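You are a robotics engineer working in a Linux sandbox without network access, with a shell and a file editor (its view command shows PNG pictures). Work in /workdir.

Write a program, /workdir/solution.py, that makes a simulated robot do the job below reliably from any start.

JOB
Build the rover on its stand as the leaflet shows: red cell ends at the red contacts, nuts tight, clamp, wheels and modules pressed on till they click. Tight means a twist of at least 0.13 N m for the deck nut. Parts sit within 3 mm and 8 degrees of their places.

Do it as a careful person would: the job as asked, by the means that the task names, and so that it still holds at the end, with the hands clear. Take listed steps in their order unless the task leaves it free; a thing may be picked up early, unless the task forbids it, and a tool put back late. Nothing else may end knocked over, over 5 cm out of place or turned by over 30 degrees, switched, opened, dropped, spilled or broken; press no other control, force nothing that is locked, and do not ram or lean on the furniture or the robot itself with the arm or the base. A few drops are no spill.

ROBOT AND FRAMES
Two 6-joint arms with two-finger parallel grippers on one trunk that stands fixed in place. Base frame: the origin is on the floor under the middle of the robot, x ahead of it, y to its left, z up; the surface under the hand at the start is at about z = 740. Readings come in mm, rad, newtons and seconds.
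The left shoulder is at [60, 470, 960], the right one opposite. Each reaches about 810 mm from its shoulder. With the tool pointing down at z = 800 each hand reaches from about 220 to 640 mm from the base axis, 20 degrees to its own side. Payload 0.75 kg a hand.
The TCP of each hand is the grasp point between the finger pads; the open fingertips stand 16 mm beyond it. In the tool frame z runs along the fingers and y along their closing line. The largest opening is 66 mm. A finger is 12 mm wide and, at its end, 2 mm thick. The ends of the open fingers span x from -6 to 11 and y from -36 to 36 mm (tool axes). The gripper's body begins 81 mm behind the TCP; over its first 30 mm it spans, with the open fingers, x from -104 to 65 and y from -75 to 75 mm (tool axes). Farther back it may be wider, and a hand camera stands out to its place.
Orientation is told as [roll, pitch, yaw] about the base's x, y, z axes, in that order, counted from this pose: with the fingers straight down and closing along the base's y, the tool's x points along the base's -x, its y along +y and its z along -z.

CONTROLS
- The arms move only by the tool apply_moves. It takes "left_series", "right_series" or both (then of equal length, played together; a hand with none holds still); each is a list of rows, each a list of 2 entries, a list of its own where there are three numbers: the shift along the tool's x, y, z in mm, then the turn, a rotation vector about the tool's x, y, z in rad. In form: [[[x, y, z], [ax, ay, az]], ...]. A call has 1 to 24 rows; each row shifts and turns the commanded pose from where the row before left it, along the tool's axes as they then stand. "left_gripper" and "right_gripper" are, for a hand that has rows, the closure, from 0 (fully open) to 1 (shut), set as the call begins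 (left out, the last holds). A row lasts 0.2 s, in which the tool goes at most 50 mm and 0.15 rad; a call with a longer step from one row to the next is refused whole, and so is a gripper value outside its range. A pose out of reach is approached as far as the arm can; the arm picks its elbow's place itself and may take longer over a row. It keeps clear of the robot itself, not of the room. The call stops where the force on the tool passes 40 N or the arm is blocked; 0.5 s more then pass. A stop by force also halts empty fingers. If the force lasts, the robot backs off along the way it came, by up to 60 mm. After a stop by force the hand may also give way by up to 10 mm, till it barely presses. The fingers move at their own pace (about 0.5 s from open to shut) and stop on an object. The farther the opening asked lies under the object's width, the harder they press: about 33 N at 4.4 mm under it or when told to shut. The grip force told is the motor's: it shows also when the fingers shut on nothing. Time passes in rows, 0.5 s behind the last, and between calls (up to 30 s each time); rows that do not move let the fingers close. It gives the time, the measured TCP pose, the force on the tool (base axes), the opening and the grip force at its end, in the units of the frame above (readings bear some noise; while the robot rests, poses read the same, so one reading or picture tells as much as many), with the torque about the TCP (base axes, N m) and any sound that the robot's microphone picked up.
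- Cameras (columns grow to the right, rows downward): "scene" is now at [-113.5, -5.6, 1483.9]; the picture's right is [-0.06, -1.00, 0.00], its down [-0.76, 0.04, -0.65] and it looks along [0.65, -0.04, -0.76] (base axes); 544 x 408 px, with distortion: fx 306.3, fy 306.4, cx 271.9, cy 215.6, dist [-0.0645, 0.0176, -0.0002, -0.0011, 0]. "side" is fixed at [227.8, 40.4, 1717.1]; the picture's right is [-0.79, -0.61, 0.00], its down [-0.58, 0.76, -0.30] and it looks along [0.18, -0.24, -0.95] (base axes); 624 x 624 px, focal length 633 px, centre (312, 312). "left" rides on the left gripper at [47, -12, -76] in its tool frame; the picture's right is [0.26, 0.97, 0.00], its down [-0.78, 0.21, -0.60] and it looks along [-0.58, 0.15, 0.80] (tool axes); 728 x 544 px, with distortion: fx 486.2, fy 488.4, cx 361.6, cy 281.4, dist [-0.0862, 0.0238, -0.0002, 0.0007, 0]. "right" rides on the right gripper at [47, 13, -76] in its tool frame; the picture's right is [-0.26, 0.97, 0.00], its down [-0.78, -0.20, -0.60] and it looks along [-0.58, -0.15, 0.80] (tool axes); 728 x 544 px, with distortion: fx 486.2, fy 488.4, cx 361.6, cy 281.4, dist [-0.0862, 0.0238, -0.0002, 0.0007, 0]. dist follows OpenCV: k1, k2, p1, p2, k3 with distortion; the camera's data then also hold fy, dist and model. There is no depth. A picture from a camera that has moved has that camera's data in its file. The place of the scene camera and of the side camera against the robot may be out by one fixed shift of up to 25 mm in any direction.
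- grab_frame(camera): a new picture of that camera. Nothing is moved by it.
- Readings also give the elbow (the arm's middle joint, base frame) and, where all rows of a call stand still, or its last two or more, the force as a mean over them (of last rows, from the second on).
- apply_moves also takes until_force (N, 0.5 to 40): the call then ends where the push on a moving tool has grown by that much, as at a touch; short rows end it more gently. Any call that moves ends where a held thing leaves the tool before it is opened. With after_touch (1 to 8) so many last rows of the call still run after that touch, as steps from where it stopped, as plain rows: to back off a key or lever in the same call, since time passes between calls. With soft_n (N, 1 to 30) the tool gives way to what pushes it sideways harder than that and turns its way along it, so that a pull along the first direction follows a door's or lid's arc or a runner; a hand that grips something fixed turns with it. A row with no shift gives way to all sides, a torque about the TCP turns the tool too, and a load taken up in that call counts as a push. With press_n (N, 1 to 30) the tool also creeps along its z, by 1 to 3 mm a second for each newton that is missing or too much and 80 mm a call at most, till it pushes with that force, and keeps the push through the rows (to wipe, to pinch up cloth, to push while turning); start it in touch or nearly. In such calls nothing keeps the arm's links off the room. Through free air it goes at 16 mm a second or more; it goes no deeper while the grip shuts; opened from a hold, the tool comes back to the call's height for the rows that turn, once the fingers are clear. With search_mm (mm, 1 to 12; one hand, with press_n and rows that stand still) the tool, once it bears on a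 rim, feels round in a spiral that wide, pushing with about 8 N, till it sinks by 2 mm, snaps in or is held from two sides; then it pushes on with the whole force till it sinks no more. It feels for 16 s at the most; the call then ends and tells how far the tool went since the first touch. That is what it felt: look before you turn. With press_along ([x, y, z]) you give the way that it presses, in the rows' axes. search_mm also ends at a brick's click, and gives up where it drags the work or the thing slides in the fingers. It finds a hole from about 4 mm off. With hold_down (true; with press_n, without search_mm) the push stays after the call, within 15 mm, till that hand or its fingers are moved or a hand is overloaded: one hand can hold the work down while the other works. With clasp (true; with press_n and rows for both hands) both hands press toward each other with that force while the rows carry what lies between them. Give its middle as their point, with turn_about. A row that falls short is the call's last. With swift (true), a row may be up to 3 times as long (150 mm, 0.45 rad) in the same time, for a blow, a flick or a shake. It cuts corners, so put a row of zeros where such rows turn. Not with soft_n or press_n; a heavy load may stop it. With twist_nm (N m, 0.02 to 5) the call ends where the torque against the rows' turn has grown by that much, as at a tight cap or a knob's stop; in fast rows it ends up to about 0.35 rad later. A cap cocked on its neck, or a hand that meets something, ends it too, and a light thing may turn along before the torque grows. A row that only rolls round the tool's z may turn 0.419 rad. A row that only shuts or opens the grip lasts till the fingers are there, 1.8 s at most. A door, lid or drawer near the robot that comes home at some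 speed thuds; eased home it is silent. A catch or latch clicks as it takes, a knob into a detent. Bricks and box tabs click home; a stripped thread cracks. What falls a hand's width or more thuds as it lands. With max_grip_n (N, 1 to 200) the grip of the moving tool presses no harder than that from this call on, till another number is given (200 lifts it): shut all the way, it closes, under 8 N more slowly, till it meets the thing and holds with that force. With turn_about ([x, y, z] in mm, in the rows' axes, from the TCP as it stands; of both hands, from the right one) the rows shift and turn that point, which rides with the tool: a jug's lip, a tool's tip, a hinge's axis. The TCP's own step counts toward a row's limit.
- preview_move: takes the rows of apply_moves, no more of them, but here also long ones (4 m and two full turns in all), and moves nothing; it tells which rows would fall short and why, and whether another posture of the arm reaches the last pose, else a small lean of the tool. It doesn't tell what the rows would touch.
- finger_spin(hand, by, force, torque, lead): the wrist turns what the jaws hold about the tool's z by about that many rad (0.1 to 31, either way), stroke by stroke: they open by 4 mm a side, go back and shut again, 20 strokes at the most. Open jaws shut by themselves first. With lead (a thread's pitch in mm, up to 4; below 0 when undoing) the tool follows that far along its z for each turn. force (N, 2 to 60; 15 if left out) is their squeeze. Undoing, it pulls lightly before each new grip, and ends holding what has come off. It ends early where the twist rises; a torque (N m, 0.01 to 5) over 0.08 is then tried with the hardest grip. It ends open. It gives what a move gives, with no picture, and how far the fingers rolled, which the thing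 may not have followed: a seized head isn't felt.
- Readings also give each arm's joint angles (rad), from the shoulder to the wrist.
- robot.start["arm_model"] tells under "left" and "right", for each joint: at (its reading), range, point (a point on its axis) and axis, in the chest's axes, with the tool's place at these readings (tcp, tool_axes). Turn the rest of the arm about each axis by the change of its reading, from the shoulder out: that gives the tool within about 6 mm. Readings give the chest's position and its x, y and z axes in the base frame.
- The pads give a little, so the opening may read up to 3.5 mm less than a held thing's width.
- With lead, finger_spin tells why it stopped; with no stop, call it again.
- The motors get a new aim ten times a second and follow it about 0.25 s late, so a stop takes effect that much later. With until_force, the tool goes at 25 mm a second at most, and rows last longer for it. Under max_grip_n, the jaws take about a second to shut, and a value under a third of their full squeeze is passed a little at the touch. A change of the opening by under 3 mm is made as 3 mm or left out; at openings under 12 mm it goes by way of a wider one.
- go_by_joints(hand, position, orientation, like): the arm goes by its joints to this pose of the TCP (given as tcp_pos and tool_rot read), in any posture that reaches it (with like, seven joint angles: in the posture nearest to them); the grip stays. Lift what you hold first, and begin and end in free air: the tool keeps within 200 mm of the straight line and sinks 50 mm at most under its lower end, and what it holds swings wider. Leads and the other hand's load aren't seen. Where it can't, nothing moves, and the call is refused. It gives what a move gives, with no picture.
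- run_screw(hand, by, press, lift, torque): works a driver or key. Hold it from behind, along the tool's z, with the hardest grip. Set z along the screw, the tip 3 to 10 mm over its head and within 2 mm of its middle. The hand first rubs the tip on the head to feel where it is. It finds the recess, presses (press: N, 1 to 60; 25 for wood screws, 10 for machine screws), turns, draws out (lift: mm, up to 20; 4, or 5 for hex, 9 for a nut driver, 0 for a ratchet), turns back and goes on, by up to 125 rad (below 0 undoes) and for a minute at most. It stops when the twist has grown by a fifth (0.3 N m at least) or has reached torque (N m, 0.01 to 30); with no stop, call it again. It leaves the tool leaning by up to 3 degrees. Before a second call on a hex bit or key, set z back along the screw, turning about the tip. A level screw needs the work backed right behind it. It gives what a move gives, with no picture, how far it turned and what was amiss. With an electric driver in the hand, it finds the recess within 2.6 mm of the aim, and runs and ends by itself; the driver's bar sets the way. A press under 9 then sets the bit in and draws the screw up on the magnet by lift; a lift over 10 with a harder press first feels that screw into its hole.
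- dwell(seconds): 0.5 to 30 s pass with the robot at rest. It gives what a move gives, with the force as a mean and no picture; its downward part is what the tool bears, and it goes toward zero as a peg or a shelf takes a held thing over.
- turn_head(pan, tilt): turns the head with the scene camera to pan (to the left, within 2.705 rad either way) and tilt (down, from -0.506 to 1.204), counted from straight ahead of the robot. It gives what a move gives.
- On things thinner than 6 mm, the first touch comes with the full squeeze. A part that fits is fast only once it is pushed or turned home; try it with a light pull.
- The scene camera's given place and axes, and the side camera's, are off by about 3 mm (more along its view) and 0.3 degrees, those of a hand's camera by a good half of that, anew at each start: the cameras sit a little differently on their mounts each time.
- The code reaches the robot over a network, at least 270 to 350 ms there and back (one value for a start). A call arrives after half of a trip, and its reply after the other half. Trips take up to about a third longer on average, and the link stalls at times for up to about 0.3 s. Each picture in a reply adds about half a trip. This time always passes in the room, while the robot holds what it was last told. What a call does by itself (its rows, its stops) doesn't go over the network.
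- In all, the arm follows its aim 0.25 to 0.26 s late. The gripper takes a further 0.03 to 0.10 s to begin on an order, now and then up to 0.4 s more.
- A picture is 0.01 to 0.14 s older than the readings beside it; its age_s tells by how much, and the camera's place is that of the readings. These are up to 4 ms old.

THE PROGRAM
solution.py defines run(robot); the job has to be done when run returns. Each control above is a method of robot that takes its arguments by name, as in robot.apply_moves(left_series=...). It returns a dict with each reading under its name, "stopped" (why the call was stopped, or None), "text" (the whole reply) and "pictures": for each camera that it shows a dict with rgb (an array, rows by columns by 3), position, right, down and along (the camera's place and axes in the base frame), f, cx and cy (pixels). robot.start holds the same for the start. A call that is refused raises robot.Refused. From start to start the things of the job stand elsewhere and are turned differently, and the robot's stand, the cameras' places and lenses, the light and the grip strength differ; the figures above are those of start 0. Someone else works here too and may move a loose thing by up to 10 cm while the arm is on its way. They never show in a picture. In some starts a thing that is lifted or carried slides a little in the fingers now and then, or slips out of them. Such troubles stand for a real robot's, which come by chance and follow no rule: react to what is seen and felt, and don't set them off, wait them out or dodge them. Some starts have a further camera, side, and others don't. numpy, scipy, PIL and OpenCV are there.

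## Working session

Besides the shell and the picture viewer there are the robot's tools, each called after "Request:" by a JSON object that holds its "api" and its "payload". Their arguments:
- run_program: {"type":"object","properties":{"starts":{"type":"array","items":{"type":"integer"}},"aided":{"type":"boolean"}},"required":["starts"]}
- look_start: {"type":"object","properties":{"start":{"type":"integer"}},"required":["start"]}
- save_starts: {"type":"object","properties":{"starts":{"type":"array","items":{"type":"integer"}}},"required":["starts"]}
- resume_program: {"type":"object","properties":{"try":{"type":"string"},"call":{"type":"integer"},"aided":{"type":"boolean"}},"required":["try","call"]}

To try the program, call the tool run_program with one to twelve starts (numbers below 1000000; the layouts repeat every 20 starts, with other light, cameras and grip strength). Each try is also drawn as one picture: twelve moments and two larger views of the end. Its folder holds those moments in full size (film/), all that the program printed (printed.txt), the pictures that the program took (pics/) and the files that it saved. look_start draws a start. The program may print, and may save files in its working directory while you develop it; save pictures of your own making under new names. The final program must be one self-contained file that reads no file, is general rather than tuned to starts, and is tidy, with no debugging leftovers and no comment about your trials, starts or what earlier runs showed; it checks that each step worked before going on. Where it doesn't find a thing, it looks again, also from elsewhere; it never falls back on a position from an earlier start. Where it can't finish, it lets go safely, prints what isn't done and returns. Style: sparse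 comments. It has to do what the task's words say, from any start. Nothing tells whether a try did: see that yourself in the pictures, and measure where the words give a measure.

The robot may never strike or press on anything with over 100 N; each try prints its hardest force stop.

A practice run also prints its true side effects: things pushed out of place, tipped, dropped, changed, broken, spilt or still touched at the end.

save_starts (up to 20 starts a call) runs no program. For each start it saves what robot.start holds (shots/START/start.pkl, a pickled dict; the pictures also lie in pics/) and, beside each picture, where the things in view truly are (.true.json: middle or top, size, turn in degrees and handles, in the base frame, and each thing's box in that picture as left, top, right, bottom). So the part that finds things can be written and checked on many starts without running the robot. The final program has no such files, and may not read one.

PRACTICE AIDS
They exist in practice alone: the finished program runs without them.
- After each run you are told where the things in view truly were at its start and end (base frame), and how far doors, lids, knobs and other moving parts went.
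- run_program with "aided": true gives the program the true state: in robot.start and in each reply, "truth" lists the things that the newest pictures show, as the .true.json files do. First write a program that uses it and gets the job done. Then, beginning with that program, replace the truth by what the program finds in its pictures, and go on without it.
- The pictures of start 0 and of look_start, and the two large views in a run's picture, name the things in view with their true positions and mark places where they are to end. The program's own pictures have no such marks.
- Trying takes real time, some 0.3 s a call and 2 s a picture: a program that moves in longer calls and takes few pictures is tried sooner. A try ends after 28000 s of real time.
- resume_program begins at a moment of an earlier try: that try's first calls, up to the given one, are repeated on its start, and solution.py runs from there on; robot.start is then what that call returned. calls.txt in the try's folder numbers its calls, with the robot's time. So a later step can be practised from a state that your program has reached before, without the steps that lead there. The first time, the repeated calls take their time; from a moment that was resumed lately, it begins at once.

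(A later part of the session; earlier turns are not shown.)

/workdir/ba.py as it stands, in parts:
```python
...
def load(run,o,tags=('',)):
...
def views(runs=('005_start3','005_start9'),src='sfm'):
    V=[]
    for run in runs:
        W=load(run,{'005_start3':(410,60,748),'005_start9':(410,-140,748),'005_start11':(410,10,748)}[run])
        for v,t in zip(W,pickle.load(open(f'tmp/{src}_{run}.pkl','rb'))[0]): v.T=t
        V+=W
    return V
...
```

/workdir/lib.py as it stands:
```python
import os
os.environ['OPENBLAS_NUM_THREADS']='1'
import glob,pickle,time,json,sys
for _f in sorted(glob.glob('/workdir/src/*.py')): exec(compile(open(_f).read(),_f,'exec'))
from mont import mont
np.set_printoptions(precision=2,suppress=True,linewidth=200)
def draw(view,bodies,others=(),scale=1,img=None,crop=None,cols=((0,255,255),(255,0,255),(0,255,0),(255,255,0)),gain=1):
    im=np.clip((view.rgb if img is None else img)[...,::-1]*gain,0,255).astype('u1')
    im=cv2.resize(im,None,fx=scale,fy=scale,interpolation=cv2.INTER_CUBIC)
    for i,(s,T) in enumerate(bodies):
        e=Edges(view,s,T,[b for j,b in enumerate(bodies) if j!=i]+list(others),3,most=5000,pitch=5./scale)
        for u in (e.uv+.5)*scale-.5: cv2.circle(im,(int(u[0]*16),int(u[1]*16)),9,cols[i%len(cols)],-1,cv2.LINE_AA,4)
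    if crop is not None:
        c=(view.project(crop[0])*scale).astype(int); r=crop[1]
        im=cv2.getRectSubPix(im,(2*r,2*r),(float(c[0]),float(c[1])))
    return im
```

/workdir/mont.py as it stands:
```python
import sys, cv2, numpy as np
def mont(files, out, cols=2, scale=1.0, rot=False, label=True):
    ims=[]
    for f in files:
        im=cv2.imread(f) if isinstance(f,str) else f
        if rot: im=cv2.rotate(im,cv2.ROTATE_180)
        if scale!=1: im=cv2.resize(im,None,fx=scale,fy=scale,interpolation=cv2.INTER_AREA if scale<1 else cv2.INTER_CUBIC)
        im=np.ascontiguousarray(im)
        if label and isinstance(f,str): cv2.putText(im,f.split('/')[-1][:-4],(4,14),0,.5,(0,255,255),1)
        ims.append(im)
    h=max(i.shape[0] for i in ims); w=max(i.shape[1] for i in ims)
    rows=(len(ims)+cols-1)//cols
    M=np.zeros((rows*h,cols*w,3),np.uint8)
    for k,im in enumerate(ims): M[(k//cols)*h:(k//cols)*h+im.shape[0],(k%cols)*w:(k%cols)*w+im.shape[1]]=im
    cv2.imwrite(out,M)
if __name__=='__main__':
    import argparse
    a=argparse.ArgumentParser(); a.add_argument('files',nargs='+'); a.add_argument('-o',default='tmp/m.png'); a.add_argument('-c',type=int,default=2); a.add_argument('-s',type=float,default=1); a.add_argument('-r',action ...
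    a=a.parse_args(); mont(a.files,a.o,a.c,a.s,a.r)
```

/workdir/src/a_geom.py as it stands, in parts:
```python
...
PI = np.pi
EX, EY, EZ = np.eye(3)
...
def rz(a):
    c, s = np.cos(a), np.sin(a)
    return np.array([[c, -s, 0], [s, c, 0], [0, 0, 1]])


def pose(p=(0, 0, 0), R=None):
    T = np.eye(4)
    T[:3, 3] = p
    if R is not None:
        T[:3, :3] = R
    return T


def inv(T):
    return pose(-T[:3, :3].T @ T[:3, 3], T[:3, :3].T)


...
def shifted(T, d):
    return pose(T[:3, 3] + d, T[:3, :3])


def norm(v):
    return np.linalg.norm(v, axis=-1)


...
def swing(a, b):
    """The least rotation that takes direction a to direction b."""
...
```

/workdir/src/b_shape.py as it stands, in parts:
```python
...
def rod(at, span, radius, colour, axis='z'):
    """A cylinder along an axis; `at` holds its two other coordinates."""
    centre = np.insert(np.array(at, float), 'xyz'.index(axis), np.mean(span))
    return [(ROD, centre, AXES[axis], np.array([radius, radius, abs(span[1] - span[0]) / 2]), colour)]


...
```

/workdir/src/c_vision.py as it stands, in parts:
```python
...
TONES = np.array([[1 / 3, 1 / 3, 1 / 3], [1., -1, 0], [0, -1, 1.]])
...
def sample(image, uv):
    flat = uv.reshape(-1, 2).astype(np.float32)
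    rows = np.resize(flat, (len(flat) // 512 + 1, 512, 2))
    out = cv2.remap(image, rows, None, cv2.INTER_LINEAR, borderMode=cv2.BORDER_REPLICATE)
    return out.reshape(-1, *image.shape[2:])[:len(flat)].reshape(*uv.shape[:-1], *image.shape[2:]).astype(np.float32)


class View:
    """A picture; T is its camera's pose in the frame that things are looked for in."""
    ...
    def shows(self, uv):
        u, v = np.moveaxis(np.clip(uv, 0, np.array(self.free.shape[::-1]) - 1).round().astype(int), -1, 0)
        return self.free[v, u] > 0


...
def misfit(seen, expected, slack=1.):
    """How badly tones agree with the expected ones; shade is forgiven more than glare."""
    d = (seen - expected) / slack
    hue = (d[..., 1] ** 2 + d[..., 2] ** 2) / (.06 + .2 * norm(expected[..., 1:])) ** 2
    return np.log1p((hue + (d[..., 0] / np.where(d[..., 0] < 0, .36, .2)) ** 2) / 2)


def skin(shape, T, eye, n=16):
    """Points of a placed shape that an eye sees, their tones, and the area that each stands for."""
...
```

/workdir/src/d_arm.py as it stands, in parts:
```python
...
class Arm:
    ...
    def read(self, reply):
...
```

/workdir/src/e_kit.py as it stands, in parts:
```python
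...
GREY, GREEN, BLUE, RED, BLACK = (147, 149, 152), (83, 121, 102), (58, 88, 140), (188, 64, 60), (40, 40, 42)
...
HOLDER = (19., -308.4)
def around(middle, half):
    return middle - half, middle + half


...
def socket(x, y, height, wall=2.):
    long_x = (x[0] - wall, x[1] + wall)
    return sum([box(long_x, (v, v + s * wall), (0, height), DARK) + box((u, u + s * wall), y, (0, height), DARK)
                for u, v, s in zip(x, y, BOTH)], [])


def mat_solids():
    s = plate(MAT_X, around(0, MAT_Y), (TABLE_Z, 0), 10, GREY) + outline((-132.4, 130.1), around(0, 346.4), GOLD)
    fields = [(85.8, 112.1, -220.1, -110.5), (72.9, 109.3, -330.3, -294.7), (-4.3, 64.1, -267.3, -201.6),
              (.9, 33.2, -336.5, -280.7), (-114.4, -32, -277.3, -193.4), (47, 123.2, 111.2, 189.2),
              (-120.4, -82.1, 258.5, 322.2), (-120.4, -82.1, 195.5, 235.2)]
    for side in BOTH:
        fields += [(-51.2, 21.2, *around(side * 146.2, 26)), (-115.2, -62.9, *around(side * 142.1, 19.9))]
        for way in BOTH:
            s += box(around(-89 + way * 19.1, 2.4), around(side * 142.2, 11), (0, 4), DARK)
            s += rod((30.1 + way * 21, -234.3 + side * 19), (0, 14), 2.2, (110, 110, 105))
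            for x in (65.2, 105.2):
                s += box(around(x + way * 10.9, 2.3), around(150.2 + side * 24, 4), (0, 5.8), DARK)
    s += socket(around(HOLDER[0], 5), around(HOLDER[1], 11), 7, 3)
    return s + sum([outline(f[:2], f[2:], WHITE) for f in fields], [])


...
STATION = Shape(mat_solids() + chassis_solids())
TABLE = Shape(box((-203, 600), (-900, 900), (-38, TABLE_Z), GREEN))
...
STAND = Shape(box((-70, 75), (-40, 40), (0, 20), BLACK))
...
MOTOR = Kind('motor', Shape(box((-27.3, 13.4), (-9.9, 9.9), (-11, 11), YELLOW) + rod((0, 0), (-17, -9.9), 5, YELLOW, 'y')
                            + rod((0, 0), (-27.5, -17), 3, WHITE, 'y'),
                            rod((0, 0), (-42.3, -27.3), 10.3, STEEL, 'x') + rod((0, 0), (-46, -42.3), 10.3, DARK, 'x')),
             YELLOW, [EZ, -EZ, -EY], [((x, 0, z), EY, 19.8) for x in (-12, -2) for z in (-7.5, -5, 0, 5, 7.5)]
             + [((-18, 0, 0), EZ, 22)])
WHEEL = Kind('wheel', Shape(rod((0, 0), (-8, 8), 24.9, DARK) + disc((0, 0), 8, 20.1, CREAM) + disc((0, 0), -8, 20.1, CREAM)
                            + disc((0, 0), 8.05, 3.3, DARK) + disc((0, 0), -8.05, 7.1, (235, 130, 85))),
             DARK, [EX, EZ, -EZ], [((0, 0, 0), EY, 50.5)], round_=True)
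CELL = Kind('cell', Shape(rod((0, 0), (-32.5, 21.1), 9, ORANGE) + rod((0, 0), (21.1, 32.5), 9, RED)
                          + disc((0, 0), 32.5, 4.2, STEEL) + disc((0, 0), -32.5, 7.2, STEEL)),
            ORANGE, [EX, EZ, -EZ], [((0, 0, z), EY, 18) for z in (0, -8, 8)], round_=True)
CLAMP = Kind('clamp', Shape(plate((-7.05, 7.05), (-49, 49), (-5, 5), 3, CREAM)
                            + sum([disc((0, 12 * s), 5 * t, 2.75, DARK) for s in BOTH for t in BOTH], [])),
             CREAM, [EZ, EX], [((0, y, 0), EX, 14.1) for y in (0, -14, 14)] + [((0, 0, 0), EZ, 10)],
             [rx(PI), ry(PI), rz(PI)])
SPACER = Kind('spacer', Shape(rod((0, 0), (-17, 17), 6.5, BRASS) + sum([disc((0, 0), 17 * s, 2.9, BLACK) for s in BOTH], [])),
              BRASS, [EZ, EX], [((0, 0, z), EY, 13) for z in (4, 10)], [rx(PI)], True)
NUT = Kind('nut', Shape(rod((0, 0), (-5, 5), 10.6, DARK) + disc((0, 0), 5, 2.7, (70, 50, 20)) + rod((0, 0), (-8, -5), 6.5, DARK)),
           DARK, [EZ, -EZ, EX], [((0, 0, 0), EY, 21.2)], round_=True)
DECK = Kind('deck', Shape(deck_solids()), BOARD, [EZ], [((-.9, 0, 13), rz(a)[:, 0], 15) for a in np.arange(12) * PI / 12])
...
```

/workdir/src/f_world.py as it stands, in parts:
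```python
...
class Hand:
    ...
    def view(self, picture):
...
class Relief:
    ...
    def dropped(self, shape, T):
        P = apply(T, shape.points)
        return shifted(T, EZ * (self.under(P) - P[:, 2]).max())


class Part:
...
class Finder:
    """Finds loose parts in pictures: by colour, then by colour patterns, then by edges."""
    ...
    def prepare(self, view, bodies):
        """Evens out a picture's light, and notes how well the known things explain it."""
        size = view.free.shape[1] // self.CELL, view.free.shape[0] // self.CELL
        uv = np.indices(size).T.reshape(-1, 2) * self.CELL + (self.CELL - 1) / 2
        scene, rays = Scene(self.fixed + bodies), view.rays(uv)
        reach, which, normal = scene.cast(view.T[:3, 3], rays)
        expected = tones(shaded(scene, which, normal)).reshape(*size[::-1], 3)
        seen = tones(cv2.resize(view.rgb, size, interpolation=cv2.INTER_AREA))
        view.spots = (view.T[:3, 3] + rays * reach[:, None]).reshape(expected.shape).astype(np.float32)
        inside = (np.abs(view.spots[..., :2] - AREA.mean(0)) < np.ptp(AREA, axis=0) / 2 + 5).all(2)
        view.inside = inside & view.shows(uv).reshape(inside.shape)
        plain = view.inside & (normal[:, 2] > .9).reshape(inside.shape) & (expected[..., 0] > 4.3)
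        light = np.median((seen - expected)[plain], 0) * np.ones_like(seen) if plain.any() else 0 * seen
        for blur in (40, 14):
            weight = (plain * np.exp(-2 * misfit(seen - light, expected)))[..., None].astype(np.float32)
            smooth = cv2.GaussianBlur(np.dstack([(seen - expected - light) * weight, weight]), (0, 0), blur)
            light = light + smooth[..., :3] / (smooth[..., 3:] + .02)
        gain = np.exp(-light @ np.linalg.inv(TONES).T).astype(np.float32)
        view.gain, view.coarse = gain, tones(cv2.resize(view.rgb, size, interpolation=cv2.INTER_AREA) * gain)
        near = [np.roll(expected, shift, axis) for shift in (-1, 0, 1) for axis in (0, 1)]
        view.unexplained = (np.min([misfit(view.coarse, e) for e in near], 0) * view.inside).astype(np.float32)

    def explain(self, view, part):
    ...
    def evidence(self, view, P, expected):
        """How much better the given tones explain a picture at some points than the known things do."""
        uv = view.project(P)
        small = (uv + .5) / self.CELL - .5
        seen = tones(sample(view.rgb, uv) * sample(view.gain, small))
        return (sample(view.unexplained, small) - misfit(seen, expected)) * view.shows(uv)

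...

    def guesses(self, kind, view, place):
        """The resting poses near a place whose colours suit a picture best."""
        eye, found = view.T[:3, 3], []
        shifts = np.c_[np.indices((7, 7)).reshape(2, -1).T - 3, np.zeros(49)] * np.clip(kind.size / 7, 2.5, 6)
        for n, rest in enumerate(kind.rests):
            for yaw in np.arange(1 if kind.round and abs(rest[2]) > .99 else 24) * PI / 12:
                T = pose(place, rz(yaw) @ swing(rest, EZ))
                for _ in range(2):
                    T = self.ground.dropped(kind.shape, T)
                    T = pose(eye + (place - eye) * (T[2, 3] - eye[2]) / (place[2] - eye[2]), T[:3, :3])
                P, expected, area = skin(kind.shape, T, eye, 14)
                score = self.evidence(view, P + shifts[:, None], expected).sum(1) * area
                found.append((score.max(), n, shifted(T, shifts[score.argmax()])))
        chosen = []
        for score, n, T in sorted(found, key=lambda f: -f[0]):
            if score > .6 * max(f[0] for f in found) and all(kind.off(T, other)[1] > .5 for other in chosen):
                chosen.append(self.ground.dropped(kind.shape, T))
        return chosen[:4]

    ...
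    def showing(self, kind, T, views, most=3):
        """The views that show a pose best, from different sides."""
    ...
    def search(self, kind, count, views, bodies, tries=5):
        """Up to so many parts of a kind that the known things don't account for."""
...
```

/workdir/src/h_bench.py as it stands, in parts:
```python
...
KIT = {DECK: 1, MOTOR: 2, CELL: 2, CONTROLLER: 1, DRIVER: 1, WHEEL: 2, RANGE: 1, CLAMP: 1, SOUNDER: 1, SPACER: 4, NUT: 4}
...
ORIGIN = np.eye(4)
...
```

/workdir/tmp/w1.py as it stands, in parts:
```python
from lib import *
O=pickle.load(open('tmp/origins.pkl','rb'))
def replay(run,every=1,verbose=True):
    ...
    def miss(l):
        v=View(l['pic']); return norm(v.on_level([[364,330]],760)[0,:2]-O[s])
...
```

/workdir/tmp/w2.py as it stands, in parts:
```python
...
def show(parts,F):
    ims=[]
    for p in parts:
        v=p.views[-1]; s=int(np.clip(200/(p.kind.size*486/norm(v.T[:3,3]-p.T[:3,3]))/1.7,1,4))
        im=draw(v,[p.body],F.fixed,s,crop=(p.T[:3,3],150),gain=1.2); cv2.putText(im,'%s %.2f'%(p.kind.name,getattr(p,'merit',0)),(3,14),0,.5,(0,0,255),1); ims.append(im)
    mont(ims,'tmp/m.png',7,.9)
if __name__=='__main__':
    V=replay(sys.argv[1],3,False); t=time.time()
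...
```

Request:
{"api": "run_program", "payload": {"starts": [21,26,31,37,38,39]}}

```text
start 21: the program ran to its end; ended at 96 s after 57 calls; force stops 0; side effects: none; picture: runs/015_start21/film.png
truly, at the start (base frame, mm): gear motor middle [396.0, 109.0, 759.0], turned 167.0 degrees; rover cell middle [476.0, 110.0, 757.0], turned 10.0 degrees; gear motor middle [396.0, -189.0, 759.0], turned 13.0 degrees; rover cell middle [516.0, 110.0, 757.0], turned -170.0 degrees; deck spacer middle [502.0, -296.0, 765.0], turned -16.0 degrees; deck spacer middle [313.0, -373.0, 765.0], turned -1.0 degrees; deck spacer middle [452.0, -282.0, 765.0], turned 70.0 degrees; deck spacer middle [406.0, -442.0, 757.0], turned -56.0 degrees; rover deck middle [433.0, 235.0, 772.0], turned -90.0 degrees; rover wheel middle [322.0, 102.0, 774.0], turned 75.0 degrees; rover wheel middle [322.0, -182.0, 774.0], turned 106.0 degrees; motor clamp middle [493.0, -167.0, 753.0], turned 75.0 degrees; deck nut middle [362.0, -250.0, 754.0], turned -90.0 degrees; deck nut middle [350.0, -398.0, 750.0], turned -33.0 degrees; deck nut middle [314.0, -250.0, 754.0], turned -90.0 degrees; deck nut middle [314.0, -300.0, 754.0], turned -90.0 degrees
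truly, at the end (base frame, mm): gear motor middle [396.0, 109.0, 759.0], turned 167.0 degrees; rover cell middle [476.0, 110.0, 757.0], turned 10.0 degrees; gear motor middle [396.0, -189.0, 759.0], turned 13.0 degrees; rover cell middle [516.0, 110.0, 757.0], turned -170.0 degrees; deck spacer middle [502.0, -296.0, 765.0], turned -16.0 degrees; deck spacer middle [313.0, -373.0, 765.0], turned -1.0 degrees; deck spacer middle [452.0, -282.0, 765.0], turned 70.0 degrees; deck spacer middle [406.0, -442.0, 757.0], turned -56.0 degrees; rover deck middle [433.0, 235.0, 772.0], turned -90.0 degrees; rover wheel middle [322.0, 102.0, 774.0], turned 75.0 degrees; rover wheel middle [322.0, -182.0, 774.0], turned 106.0 degrees; motor clamp middle [493.0, -167.0, 753.0], turned 75.0 degrees; deck nut middle [362.0, -250.0, 754.0], turned -90.0 degrees; deck nut middle [350.0, -398.0, 750.0], turned -33.0 degrees; deck nut middle [314.0, -250.0, 754.0], turned -90.0 degrees; deck nut middle [314.0, -300.0, 754.0], turned -90.0 degrees

start 26: the program ran to its end; ended at 93 s after 52 calls; force stops 0; side effects: none; picture: runs/015_start26/film.png
truly, at the start (base frame, mm): gear motor middle [496.0, 59.0, 759.0], turned 167.0 degrees; rover cell middle [576.0, 60.0, 757.0], turned 11.0 degrees; gear motor middle [496.0, -239.0, 759.0], turned 13.0 degrees; rover cell middle [616.0, 60.0, 757.0], turned -169.0 degrees; deck spacer middle [593.0, -367.0, 765.0], turned -63.0 degrees; deck spacer middle [494.0, -358.0, 765.0], turned -5.0 degrees; deck spacer middle [520.0, -305.0, 765.0], turned -90.0 degrees; deck spacer middle [465.0, -504.0, 757.0], turned -91.0 degrees; rover deck middle [533.0, 185.0, 772.0], turned -90.0 degrees; rover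 wheel middle [422.0, 52.0, 774.0], turned 76.0 degrees; rover wheel middle [422.0, -232.0, 774.0], turned 105.0 degrees; motor clamp middle [531.0, -178.0, 753.0], turned -10.0 degrees; deck nut middle [462.0, -300.0, 754.0], turned -90.0 degrees; deck nut middle [462.0, -350.0, 754.0], turned -90.0 degrees; deck nut middle [391.0, -294.0, 754.0], turned -173.0 degrees; deck nut middle [401.0, -362.0, 754.0], turned -2.0 degrees
truly, at the end (base frame, mm): gear motor middle [496.0, 59.0, 759.0], turned 167.0 degrees; rover cell middle [576.0, 60.0, 757.0], turned 11.0 degrees; gear motor middle [496.0, -239.0, 759.0], turned 13.0 degrees; rover cell middle [616.0, 60.0, 757.0], turned -169.0 degrees; deck spacer middle [593.0, -367.0, 765.0], turned -63.0 degrees; deck spacer middle [494.0, -358.0, 765.0], turned -5.0 degrees; deck spacer middle [520.0, -305.0, 765.0], turned -90.0 degrees; deck spacer middle [465.0, -504.0, 757.0], turned -91.0 degrees; rover deck middle [533.0, 185.0, 772.0], turned -90.0 degrees; rover wheel middle [422.0, 52.0, 774.0], turned 76.0 degrees; rover wheel middle [422.0, -232.0, 774.0], turned 105.0 degrees; motor clamp middle [531.0, -178.0, 753.0], turned -10.0 degrees; deck nut middle [462.0, -300.0, 754.0], turned -90.0 degrees; deck nut middle [462.0, -350.0, 754.0], turned -90.0 degrees; deck nut middle [391.0, -294.0, 754.0], turned -173.0 degrees; deck nut middle [401.0, -362.0, 754.0], turned -2.0 degrees

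start 31: the program ran to its end; ended at 90 s after 49 calls; force stops 0; side effects: none; picture: runs/015_start31/film.png
truly, at the start (base frame, mm): gear motor middle [396.0, 159.0, 759.0], turned 167.0 degrees; rover cell middle [476.0, 160.0, 757.0], turned 8.0 degrees; gear motor middle [396.0, -139.0, 759.0], turned 13.0 degrees; rover cell middle [516.0, 160.0, 757.0], turned -172.0 degrees; deck spacer middle [499.0, -204.0, 765.0], turned -108.0 degrees; deck spacer middle [461.0, -399.0, 757.0], turned 30.0 degrees; deck spacer middle [516.0, -265.0, 765.0], turned -38.0 degrees; deck spacer middle [434.0, -254.0, 765.0], turned -9.0 degrees; rover deck middle [433.0, 285.0, 772.0], turned -90.0 degrees; rover wheel middle [322.0, 152.0, 774.0], turned 69.0 degrees; rover wheel middle [322.0, -132.0, 774.0], turned 113.0 degrees; motor clamp middle [494.0, -131.0, 753.0], turned 127.0 degrees; deck nut middle [362.0, -200.0, 754.0], turned -90.0 degrees; deck nut middle [313.0, -379.0, 746.0], turned 177.0 degrees; deck nut middle [280.0, -203.0, 754.0], turned 119.0 degrees; deck nut middle [295.0, -310.0, 754.0], turned -5.0 degrees
truly, at the end (base frame, mm): gear motor middle [396.0, 159.0, 759.0], turned 167.0 degrees; rover cell middle [476.0, 160.0, 757.0], turned 8.0 degrees; gear motor middle [396.0, -139.0, 759.0], turned 13.0 degrees; rover cell middle [516.0, 160.0, 757.0], turned -172.0 degrees; deck spacer middle [499.0, -204.0, 765.0], turned -108.0 degrees; deck spacer middle [461.0, -399.0, 757.0], turned 30.0 degrees; deck spacer middle [516.0, -265.0, 765.0], turned -38.0 degrees; deck spacer middle [434.0, -254.0, 765.0], turned -9.0 degrees; rover deck middle [433.0, 285.0, 772.0], turned -90.0 degrees; rover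 wheel middle [322.0, 152.0, 774.0], turned 69.0 degrees; rover wheel middle [322.0, -132.0, 774.0], turned 113.0 degrees; motor clamp middle [494.0, -131.0, 753.0], turned 127.0 degrees; deck nut middle [362.0, -200.0, 754.0], turned -90.0 degrees; deck nut middle [313.0, -379.0, 746.0], turned 177.0 degrees; deck nut middle [280.0, -203.0, 754.0], turned 119.0 degrees; deck nut middle [295.0, -310.0, 754.0], turned -5.0 degrees

start 37: the program ran to its end; ended at 87 s after 51 calls; force stops 0; side effects: none; picture: runs/015_start37/film.png
truly, at the start (base frame, mm): gear motor middle [446.0, 9.0, 759.0], turned 167.0 degrees; rover cell middle [526.0, 10.0, 757.0], turned 7.0 degrees; gear motor middle [446.0, -289.0, 759.0], turned 13.0 degrees; rover cell middle [566.0, 10.0, 757.0], turned -173.0 degrees; deck spacer middle [546.0, -414.0, 765.0], turned -121.0 degrees; deck spacer middle [375.0, -474.0, 765.0], turned -40.0 degrees; deck spacer middle [504.0, -374.0, 765.0], turned 51.0 degrees; deck spacer middle [428.0, -542.0, 757.0], turned 162.0 degrees; rover deck middle [483.0, 135.0, 772.0], turned -90.0 degrees; rover wheel middle [372.0, 2.0, 774.0], turned 74.0 degrees; rover wheel middle [372.0, -282.0, 774.0], turned 108.0 degrees; motor clamp middle [548.0, -270.0, 753.0], turned 17.0 degrees; deck nut middle [412.0, -350.0, 754.0], turned -90.0 degrees; deck nut middle [445.0, -404.0, 754.0], turned -23.0 degrees; deck nut middle [341.0, -350.0, 754.0], turned -13.0 degrees; deck nut middle [333.0, -440.0, 754.0], turned -109.0 degrees
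truly, at the end (base frame, mm): gear motor middle [446.0, 9.0, 759.0], turned 167.0 degrees; rover cell middle [526.0, 10.0, 757.0], turned 7.0 degrees; gear motor middle [446.0, -289.0, 759.0], turned 13.0 degrees; rover cell middle [566.0, 10.0, 757.0], turned -173.0 degrees; deck spacer middle [546.0, -414.0, 765.0], turned -121.0 degrees; deck spacer middle [375.0, -474.0, 765.0], turned -40.0 degrees; deck spacer middle [504.0, -374.0, 765.0], turned 51.0 degrees; deck spacer middle [428.0, -542.0, 757.0], turned 162.0 degrees; rover deck middle [483.0, 135.0, 772.0], turned -90.0 degrees; rover wheel middle [372.0, 2.0, 774.0], turned 74.0 degrees; rover wheel middle [372.0, -282.0, 774.0], turned 108.0 degrees; motor clamp middle [548.0, -270.0, 753.0], turned 17.0 degrees; deck nut middle [412.0, -350.0, 754.0], turned -90.0 degrees; deck nut middle [445.0, -404.0, 754.0], turned -23.0 degrees; deck nut middle [341.0, -350.0, 754.0], turned -13.0 degrees; deck nut middle [333.0, -440.0, 754.0], turned -109.0 degrees

start 38: the program ran to its end; ended at 92 s after 54 calls; force stops 0; side effects: none; picture: runs/015_start38/film.png
truly, at the start (base frame, mm): gear motor middle [546.0, 159.0, 759.0], turned 167.0 degrees; rover cell middle [626.0, 160.0, 757.0], turned 13.0 degrees; gear motor middle [546.0, -139.0, 759.0], turned 13.0 degrees; rover cell middle [666.0, 160.0, 757.0], turned -167.0 degrees; deck spacer middle [549.0, -204.0, 765.0], turned 166.0 degrees; deck spacer middle [509.0, -303.0, 765.0], turned 92.0 degrees; deck spacer middle [584.0, -180.0, 765.0], turned 8.0 degrees; deck spacer middle [532.0, -366.0, 746.0], turned -180.0 degrees; rover deck middle [583.0, 285.0, 772.0], turned -90.0 degrees; rover wheel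 middle [472.0, 152.0, 774.0], turned 78.0 degrees; rover wheel middle [472.0, -132.0, 774.0], turned 103.0 degrees; motor clamp middle [669.0, -122.0, 753.0], turned 103.0 degrees; deck nut middle [512.0, -200.0, 754.0], turned -90.0 degrees; deck nut middle [512.0, -250.0, 754.0], turned -90.0 degrees; deck nut middle [464.0, -200.0, 754.0], turned -90.0 degrees; deck nut middle [464.0, -250.0, 754.0], turned -90.0 degrees
truly, at the end (base frame, mm): gear motor middle [546.0, 159.0, 759.0], turned 167.0 degrees; rover cell middle [626.0, 160.0, 757.0], turned 13.0 degrees; gear motor middle [546.0, -139.0, 759.0], turned 13.0 degrees; rover cell middle [666.0, 160.0, 757.0], turned -167.0 degrees; deck spacer middle [549.0, -204.0, 765.0], turned 166.0 degrees; deck spacer middle [509.0, -303.0, 765.0], turned 92.0 degrees; deck spacer middle [584.0, -180.0, 765.0], turned 8.0 degrees; deck spacer middle [532.0, -366.0, 746.0], turned -180.0 degrees; rover deck middle [583.0, 285.0, 772.0], turned -90.0 degrees; rover wheel middle [472.0, 152.0, 774.0], turned 78.0 degrees; rover wheel middle [472.0, -132.0, 774.0], turned 103.0 degrees; motor clamp middle [669.0, -122.0, 753.0], turned 103.0 degrees; deck nut middle [512.0, -200.0, 754.0], turned -90.0 degrees; deck nut middle [512.0, -250.0, 754.0], turned -90.0 degrees; deck nut middle [464.0, -200.0, 754.0], turned -90.0 degrees; deck nut middle [464.0, -250.0, 754.0], turned -90.0 degrees

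start 39: the program ran to its end; ended at 96 s after 52 calls; force stops 0; side effects: none; picture: runs/015_start39/film.png
truly, at the start (base frame, mm): gear motor middle [446.0, 109.0, 759.0], turned 167.0 degrees; rover cell middle [526.0, 110.0, 757.0], turned 9.0 degrees; gear motor middle [446.0, -189.0, 759.0], turned 13.0 degrees; rover cell middle [566.0, 110.0, 757.0], turned -171.0 degrees; deck spacer middle [563.0, -345.0, 765.0], turned 55.0 degrees; deck spacer middle [419.0, -397.0, 757.0], turned 45.0 degrees; deck spacer middle [575.0, -297.0, 765.0], turned -31.0 degrees; deck spacer middle [479.0, -443.0, 757.0], turned -158.0 degrees; rover deck middle [483.0, 235.0, 772.0], turned -90.0 degrees; rover wheel middle [372.0, 102.0, 774.0], turned 67.0 degrees; rover wheel middle [372.0, -182.0, 774.0], turned 116.0 degrees; motor clamp middle [530.0, -180.0, 753.0], turned -70.0 degrees; deck nut middle [435.0, -248.0, 754.0], turned 3.0 degrees; deck nut middle [470.0, -397.0, 750.0], turned -12.0 degrees; deck nut middle [375.0, -247.0, 754.0], turned -15.0 degrees; deck nut middle [380.0, -399.0, 748.0], turned 78.0 degrees
truly, at the end (base frame, mm): gear motor middle [446.0, 109.0, 759.0], turned 167.0 degrees; rover cell middle [526.0, 110.0, 757.0], turned 9.0 degrees; gear motor middle [446.0, -189.0, 759.0], turned 13.0 degrees; rover cell middle [566.0, 110.0, 757.0], turned -171.0 degrees; deck spacer middle [563.0, -345.0, 765.0], turned 55.0 degrees; deck spacer middle [419.0, -397.0, 757.0], turned 45.0 degrees; deck spacer middle [575.0, -297.0, 765.0], turned -31.0 degrees; deck spacer middle [479.0, -443.0, 757.0], turned -158.0 degrees; rover deck middle [483.0, 235.0, 772.0], turned -90.0 degrees; rover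 wheel middle [372.0, 102.0, 774.0], turned 67.0 degrees; rover wheel middle [372.0, -182.0, 774.0], turned 116.0 degrees; motor clamp middle [530.0, -180.0, 753.0], turned -70.0 degrees; deck nut middle [435.0, -248.0, 754.0], turned 3.0 degrees; deck nut middle [470.0, -397.0, 750.0], turned -12.0 degrees; deck nut middle [375.0, -247.0, 754.0], turned -15.0 degrees; deck nut middle [380.0, -399.0, 748.0], turned 78.0 degrees
```

```bash
cd /workdir && head -qn 3 runs/015*/out.txt | cut -c1-24 | tr '\n' '|'; cat > tmp/w3.py <<'E'
import sys; sys.path.insert(0,'tmp')
from lib import *
O=pickle.load(open('tmp/origins.pkl','rb'))
NAMES={'gear motor':MOTOR,'rover cell':CELL,'deck spacer':SPACER,'rover deck':DECK,'rover wheel':WHEEL,'motor clamp':CLAMP,'deck nut':NUT}
def loadv(run):
    V=[]
    for d in pickle.load(open(f'runs/{run}/views.pkl','rb'))[0]:
        v=View.__new__(View); v.__dict__.update(d)
        if v.sure: V.append(v)
    return V[2:]
def tile(p,F,size=120):
    v=p.views[-1]; s=size/(p.kind.size*486/norm(v.T[:3,3]-p.T[:3,3]))/1.5
    im=draw(v,[p.body],F.fixed,max(s,1),crop=(p.T[:3,3],int(size*max(1/s,1))),gain=1.2); im=cv2.resize(im,(2*size,2*size)); cv2.putText(im,'%s %.2f'%(p.kind.name,getattr(p,'merit',0)),(3,14),0,.5,(0,0,255),1); return im
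F=Finder([(STATION,ORIGIN),(TABLE,ORIGIN),(STAND,ORIGIN)])
RUNS=[r[5:] for r in sorted(glob.glob('runs/01[45]_*'))]
if __name__=='__main__':
  ims=[]; ALL={}
  for run in [RUNS[int(i)] for i in sys.argv[1:]] or RUNS:
    V=loadv(run); t=time.time(); parts=[]; line=run
    for v in V: F.prepare(v,[])
    for k,n in KIT.items():
        got=F.search(k,n,V,[p.body for p in parts]); parts+=got
        line+=' %s:'%k.name[:3]+','.join('%.2f'%p.merit for p in got)+'!'*(n-len(got))
    print(line,'%.0fs'%(time.time()-t)); ims+=[tile(p,F) for p in sorted(parts,key=lambda p:p.merit)[:8]]; ALL[run]=[(p.kind.name,p.T) for p in parts]
  mont(ims,'tmp/m.png',8,1); pickle.dump(ALL,open('tmp/found.pkl','wb'))
E
./py tmp/w3.py 0 1 2 3
cat > tmp/x.py <<'E'
import sys; sys.path.insert(0,'tmp')
from w3 import *
V=loadv(RUNS[0]); ims=[]
for v in [V[i] for i in (2,9,12,16)]:
    F.prepare(v,[]); im=np.clip(np.exp(v.coarse@np.linalg.inv(TONES).T)-14,0,255).astype('u1')[...,::-1]
    ims+=[im,np.dstack([np.clip(v.unexplained*80,0,255).astype('u1')]*3)]
mont(ims,'tmp/m2.png',4,2.5)
E
PYTHONPATH=. python3 tmp/x.py
```

```text
left False 900 0.08 [ -5|left False 383 0.17 [ -5|left True 900 0.6 [  5.2|left True 900 0.57 [-81.|right True 900 0.63 [-46|right True 900 0.59 [-45|left True 900 0.64 [-29.|right True 900 0.63 [ -3|right True 900 0.56 [-47|left True 900 0.52 [-76.|right True 900 0.63 [-40|right True 900 0.61 [-66|left True 900 0.59 [-43.|right True 900 0.58 [-47|right True 900 0.59 [-42|left True 900 0.55 [-55.|right True 900 0.63 [  5|right True 900 0.57 [-49|014_start0 dec:! mot:0.80,0.71 cel:1.10,1.04 con:0.81 dri:0.91 whe:0.70,0.52 ran:! cla:0.74 sou:0.50 spa:0.77,0.72,0.49,0.43 nut:0.60,0.42,0.33! 10s
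014_start10 dec:0.69 mot:0.82,0.80 cel:0.83,0.78 con:0.84 dri:0.89 whe:0.62,0.55 ran:! cla:0.30 sou:! spa:0.88,0.85,0.77! nut:0.37,0.34,0.33! 9s
015_start21 dec:! mot:0.95,0.90 cel:1.06,1.02 con:0.88 dri:0.86 whe:0.73,0.50 ran:0.80 cla:0.74 sou:0.71 spa:0.97,0.77,0.59! nut:0.63,0.63,0.60! 8s
015_start26 dec:0.77 mot:0.95,0.70 cel:1.05,1.02 con:1.03 dri:0.84 whe:0.68,0.52 ran:0.60 cla:0.72 sou:0.72 spa:0.86,0.83,0.64! nut:0.82,0.60,0.54,0.50 7sTraceback (most recent call last):
  File "/workdir/tmp/x.py", line 2, in <module>
    from w3 import *
  File "/workdir/tmp/w3.py", line 2, in <module>
    from lib import *
  File "/workdir/lib.py", line 4, in <module>
    for _f in sorted(glob.glob('/workdir/src/*.py')): exec(compile(open(_f).read(),_f,'exec'))
                                                      ~~~~^^^^^^^^^^^^^^^^^^^^^^^^^^^^^^^^^^^^
  File "/workdir/src/a_geom.py", line 10, in <module>
    import cv2
ModuleNotFoundError: No module named 'cv2'
```

View /workdir/tmp/m2.png

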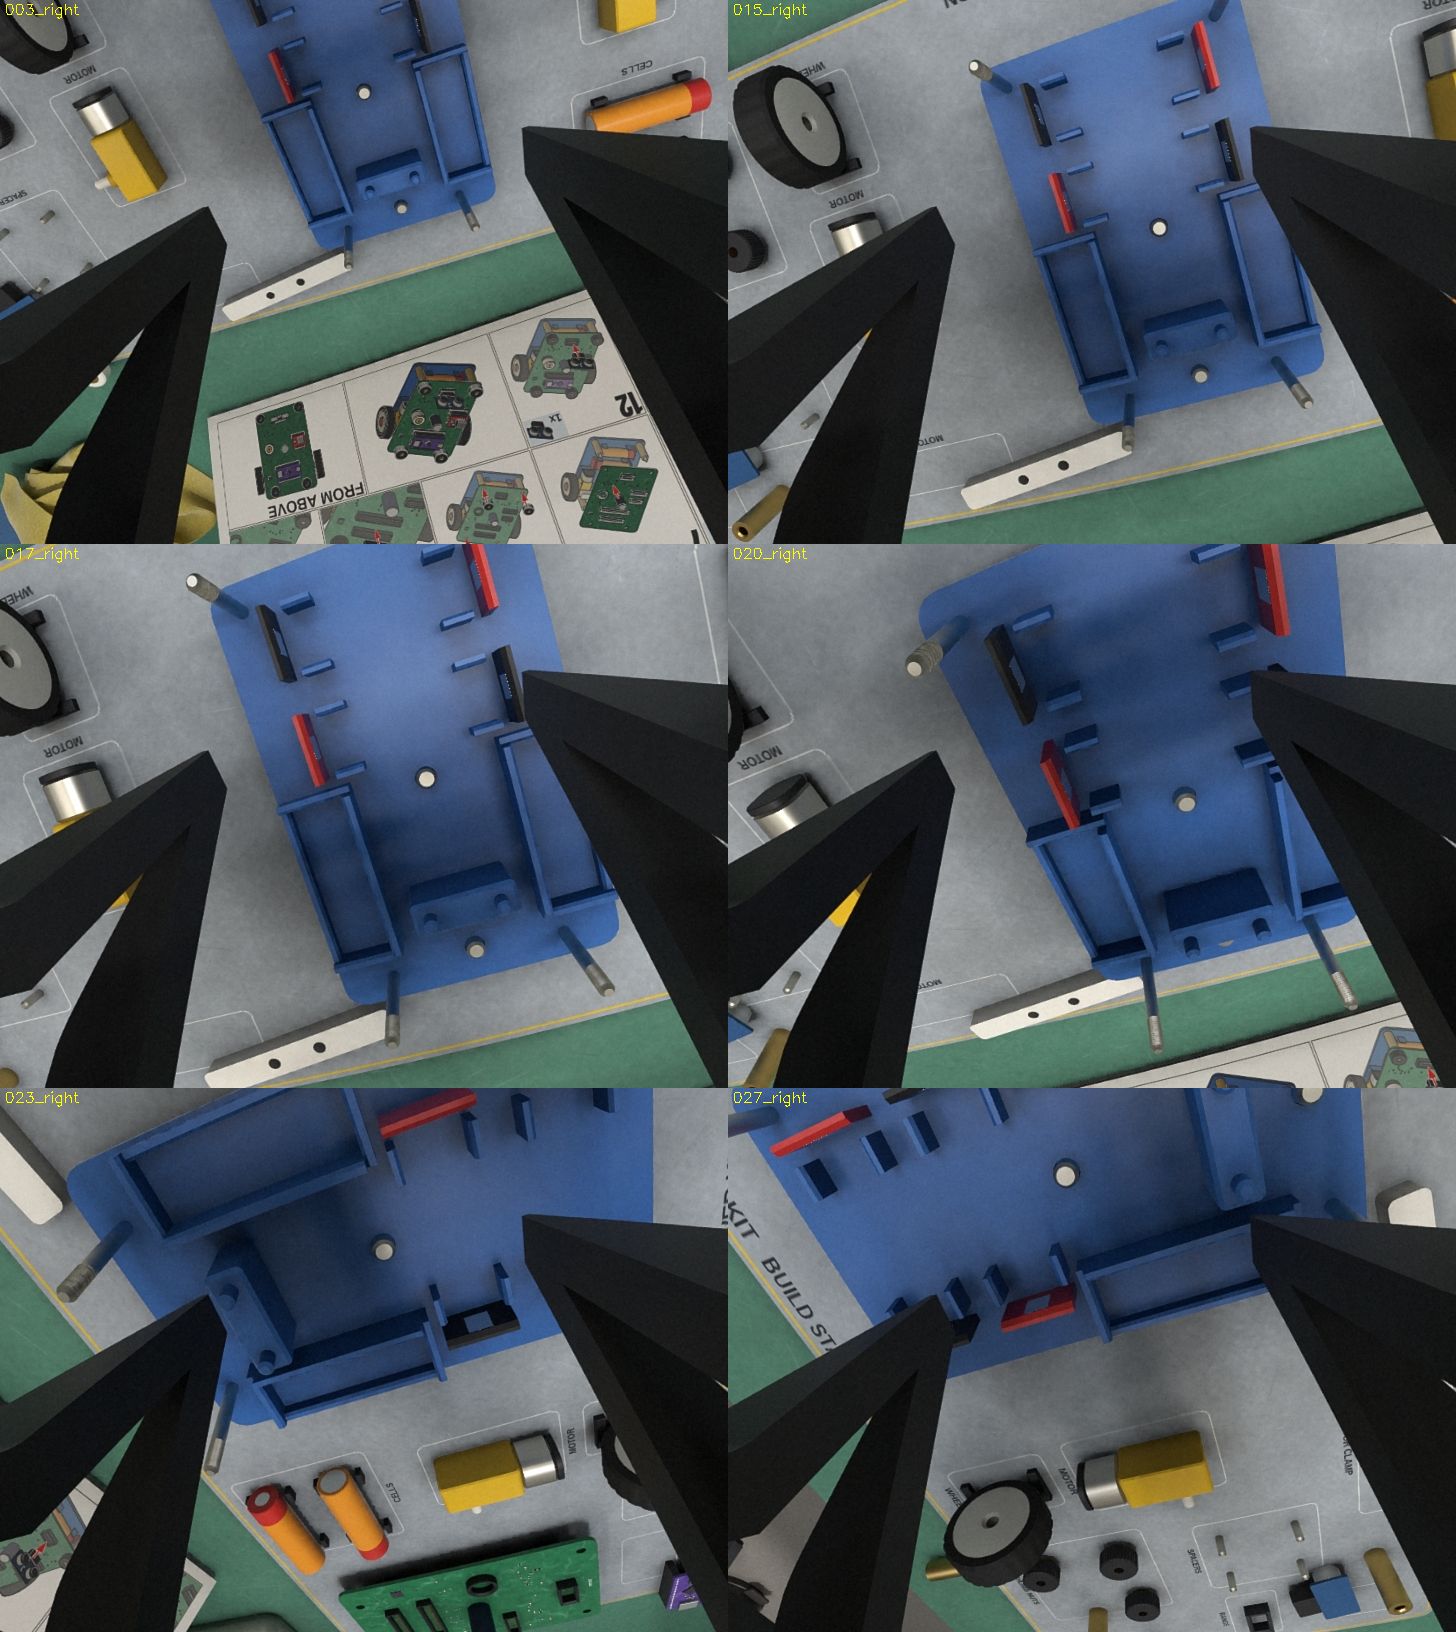

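```bash
cd /workdir && sed -i 's/m2.png/m.png/' tmp/x.py && ./py tmp/x.py
```

```text
(no output)
```

View /workdir/tmp/m.png

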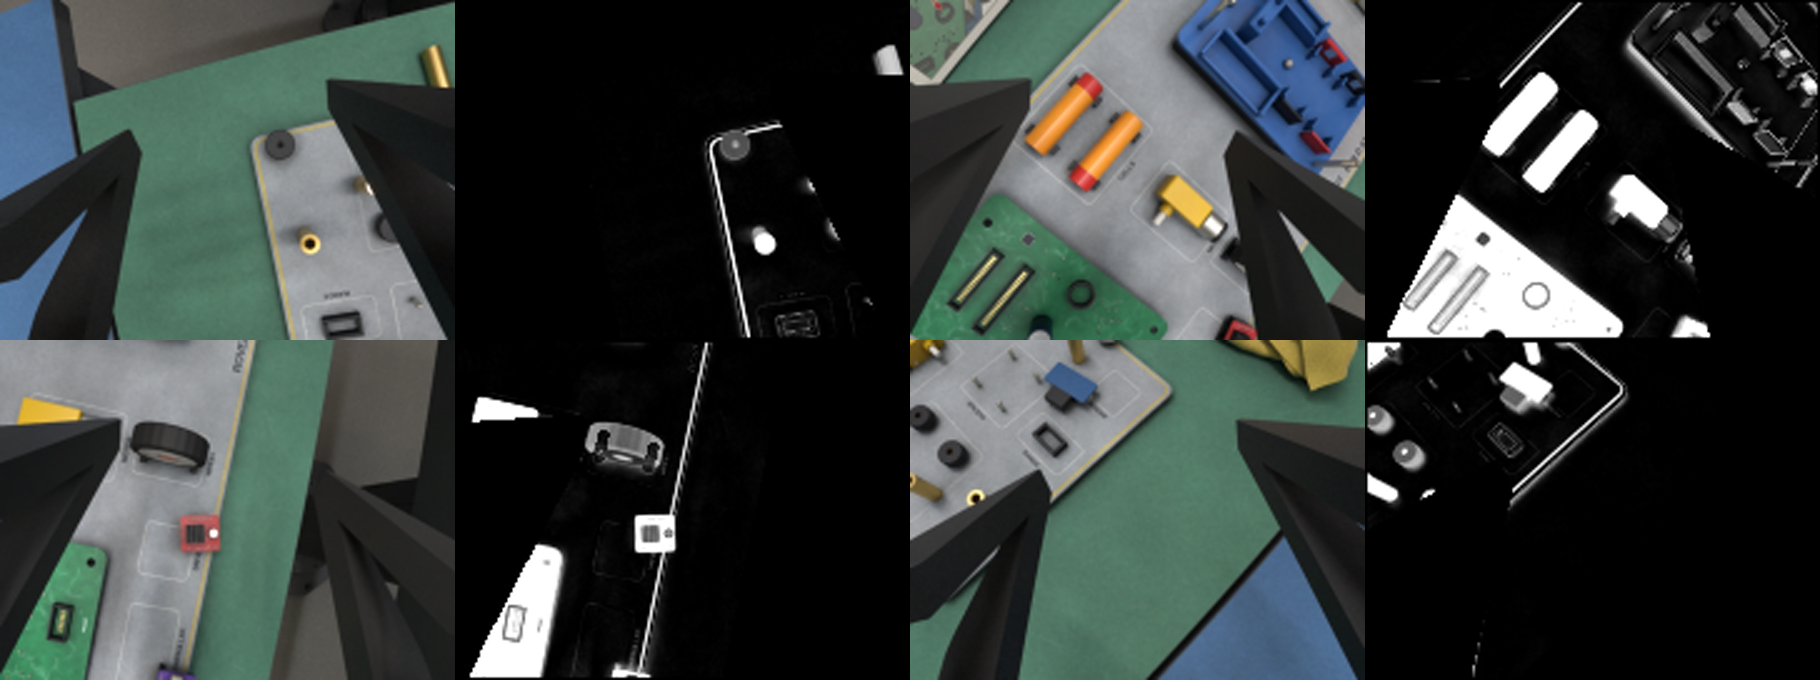

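```bash
cd /workdir && python3 - <<'E'
s=open('/workdir/src/f_world.py').read()
s=s.replace("""        view.unexplained = (np.min([misfit(view.coarse, e) for e in near], 0) * view.inside).astype(np.float32)
""","""        odd = (np.min([misfit(view.coarse, e, .8) for e in near], 0) * view.inside).astype(np.float32)
        view.unexplained = cv2.morphologyEx(np.minimum(odd, 2.5), cv2.MORPH_OPEN, np.ones((3, 3)))
""")
a=s.index("    def guesses("); b=s.index("        chosen = []\n        for score, n, T")
s=s[:a]+'''    def guesses(self, kind, view, place):
        """The resting poses near a place whose colours suit a picture best."""
        eye, found = view.T[:3, 3], []
        grid = np.c_[np.indices((5, 5)).reshape(2, -1).T - 2, np.zeros(25)] * kind.size
        for n, rest in enumerate(kind.rests):
            for yaw in np.arange(1 if kind.round and abs(rest[2]) > .99 else 24) * PI / 12:
                T = pose(place, rz(yaw) @ swing(rest, EZ))
                for _ in range(2):
                    T = self.ground.dropped(kind.shape, T)
                    T = pose(eye + (place - eye) * (T[2, 3] - eye[2]) / (place[2] - eye[2]), T[:3, :3])
                P, expected, area = skin(kind.shape, T, eye, 14)
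                shift = np.zeros(3)
                for pitch in (.3, .08):
                    score = self.evidence(view, P + (shift + grid * pitch)[:, None], expected).sum(1) * area
                    shift = shift + grid[score.argmax()] * pitch
                found.append((score.max(), n, shifted(T, shift)))
'''+s[b:]
s=s.replace("""        return (sample(view.unexplained, small) - misfit(seen, expected)) * view.shows(uv)""","""        return (sample(view.unexplained, small) - np.minimum(misfit(seen, expected), 2.5)) * view.shows(uv)""")
open('/workdir/src/f_world.py','w').write(s)
s=open('/workdir/src/e_kit.py').read()
s=s.replace("    s += socket(around(HOLDER[0], 5)","    s += sum([rod((22 + x, 275.5 + y), (0, 12.2), 3, GREY) for x in (-55, 55) for y in (-35, 35)], [])\n    s += socket(around(HOLDER[0], 5)")
open('/workdir/src/e_kit.py','w').write(s)
s=open('/workdir/tmp/w3.py').read()
s=s.replace("    print(line,'%.0fs'%(time.time()-t)); ims+=[tile(p,F) for p in sorted(parts,key=lambda p:p.merit)[:8]];","""    S=int(run.split('start')[1])%20; miss=[]
    for th in json.load(open(f'shots/{S}/pics/000_scene.true.json'))['things']:
        k=NAMES[th['name']]; c=np.array(th['centre'])-[*O[S],748]
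        if min([norm(p.T[:3,3]-c) for p in parts if p.kind is k]+[99])>(19 if k in (MOTOR,DECK) else 4.5):
            p=Part(k,pose(c),F.showing(k,pose(c),V) or V); p.merit=-1; miss.append(p); line+=' MISS '+k.name+str(c)
    print(line,'%.0fs'%(time.time()-t)); ims+=[tile(p,F) for p in sorted(parts+miss,key=lambda p:p.merit)[:8]];""")
open('/workdir/tmp/w3.py','w').write(s)
E
./py tmp/w3.py 0 1 2 3
```

```text
014_start0 dec:0.66 mot:0.70,0.70 cel:1.09,1.04 con:0.68 dri:0.80 whe:0.72,0.57 ran:0.79 cla:0.88 sou:0.54 spa:0.77,0.61,0.53,0.33 nut:0.65,0.48,0.38,0.31 7s
014_start10 dec:0.71 mot:0.78,0.66 cel:0.83,0.78 con:0.81 dri:0.77 whe:0.69,0.60 ran:! cla:0.41 sou:0.30 spa:0.88,0.83,0.60! nut:0.44,0.40,0.39,0.34 MISS spacer[  44. -358.    9.] MISS clamp[  73. -115.    5.] 9s
015_start21 dec:0.71 mot:0.90,0.76 cel:1.06,1.03 con:0.84 dri:0.77 whe:0.78,0.56 ran:0.71 cla:0.92 sou:0.73 spa:0.97,0.64,0.48! nut:0.70,0.70,0.66,0.41 MISS spacer[  -4. -402.    9.] MISS nut[ -60. -358.    2.] 7s
015_start26 dec:0.77 mot:0.96,0.70 cel:1.05,1.03 con:1.02 dri:0.80 whe:0.72,0.52 ran:0.54 cla:0.89 sou:0.74 spa:0.80,0.72,0.60,0.44 nut:0.90,0.64,0.59,0.54 8s
```

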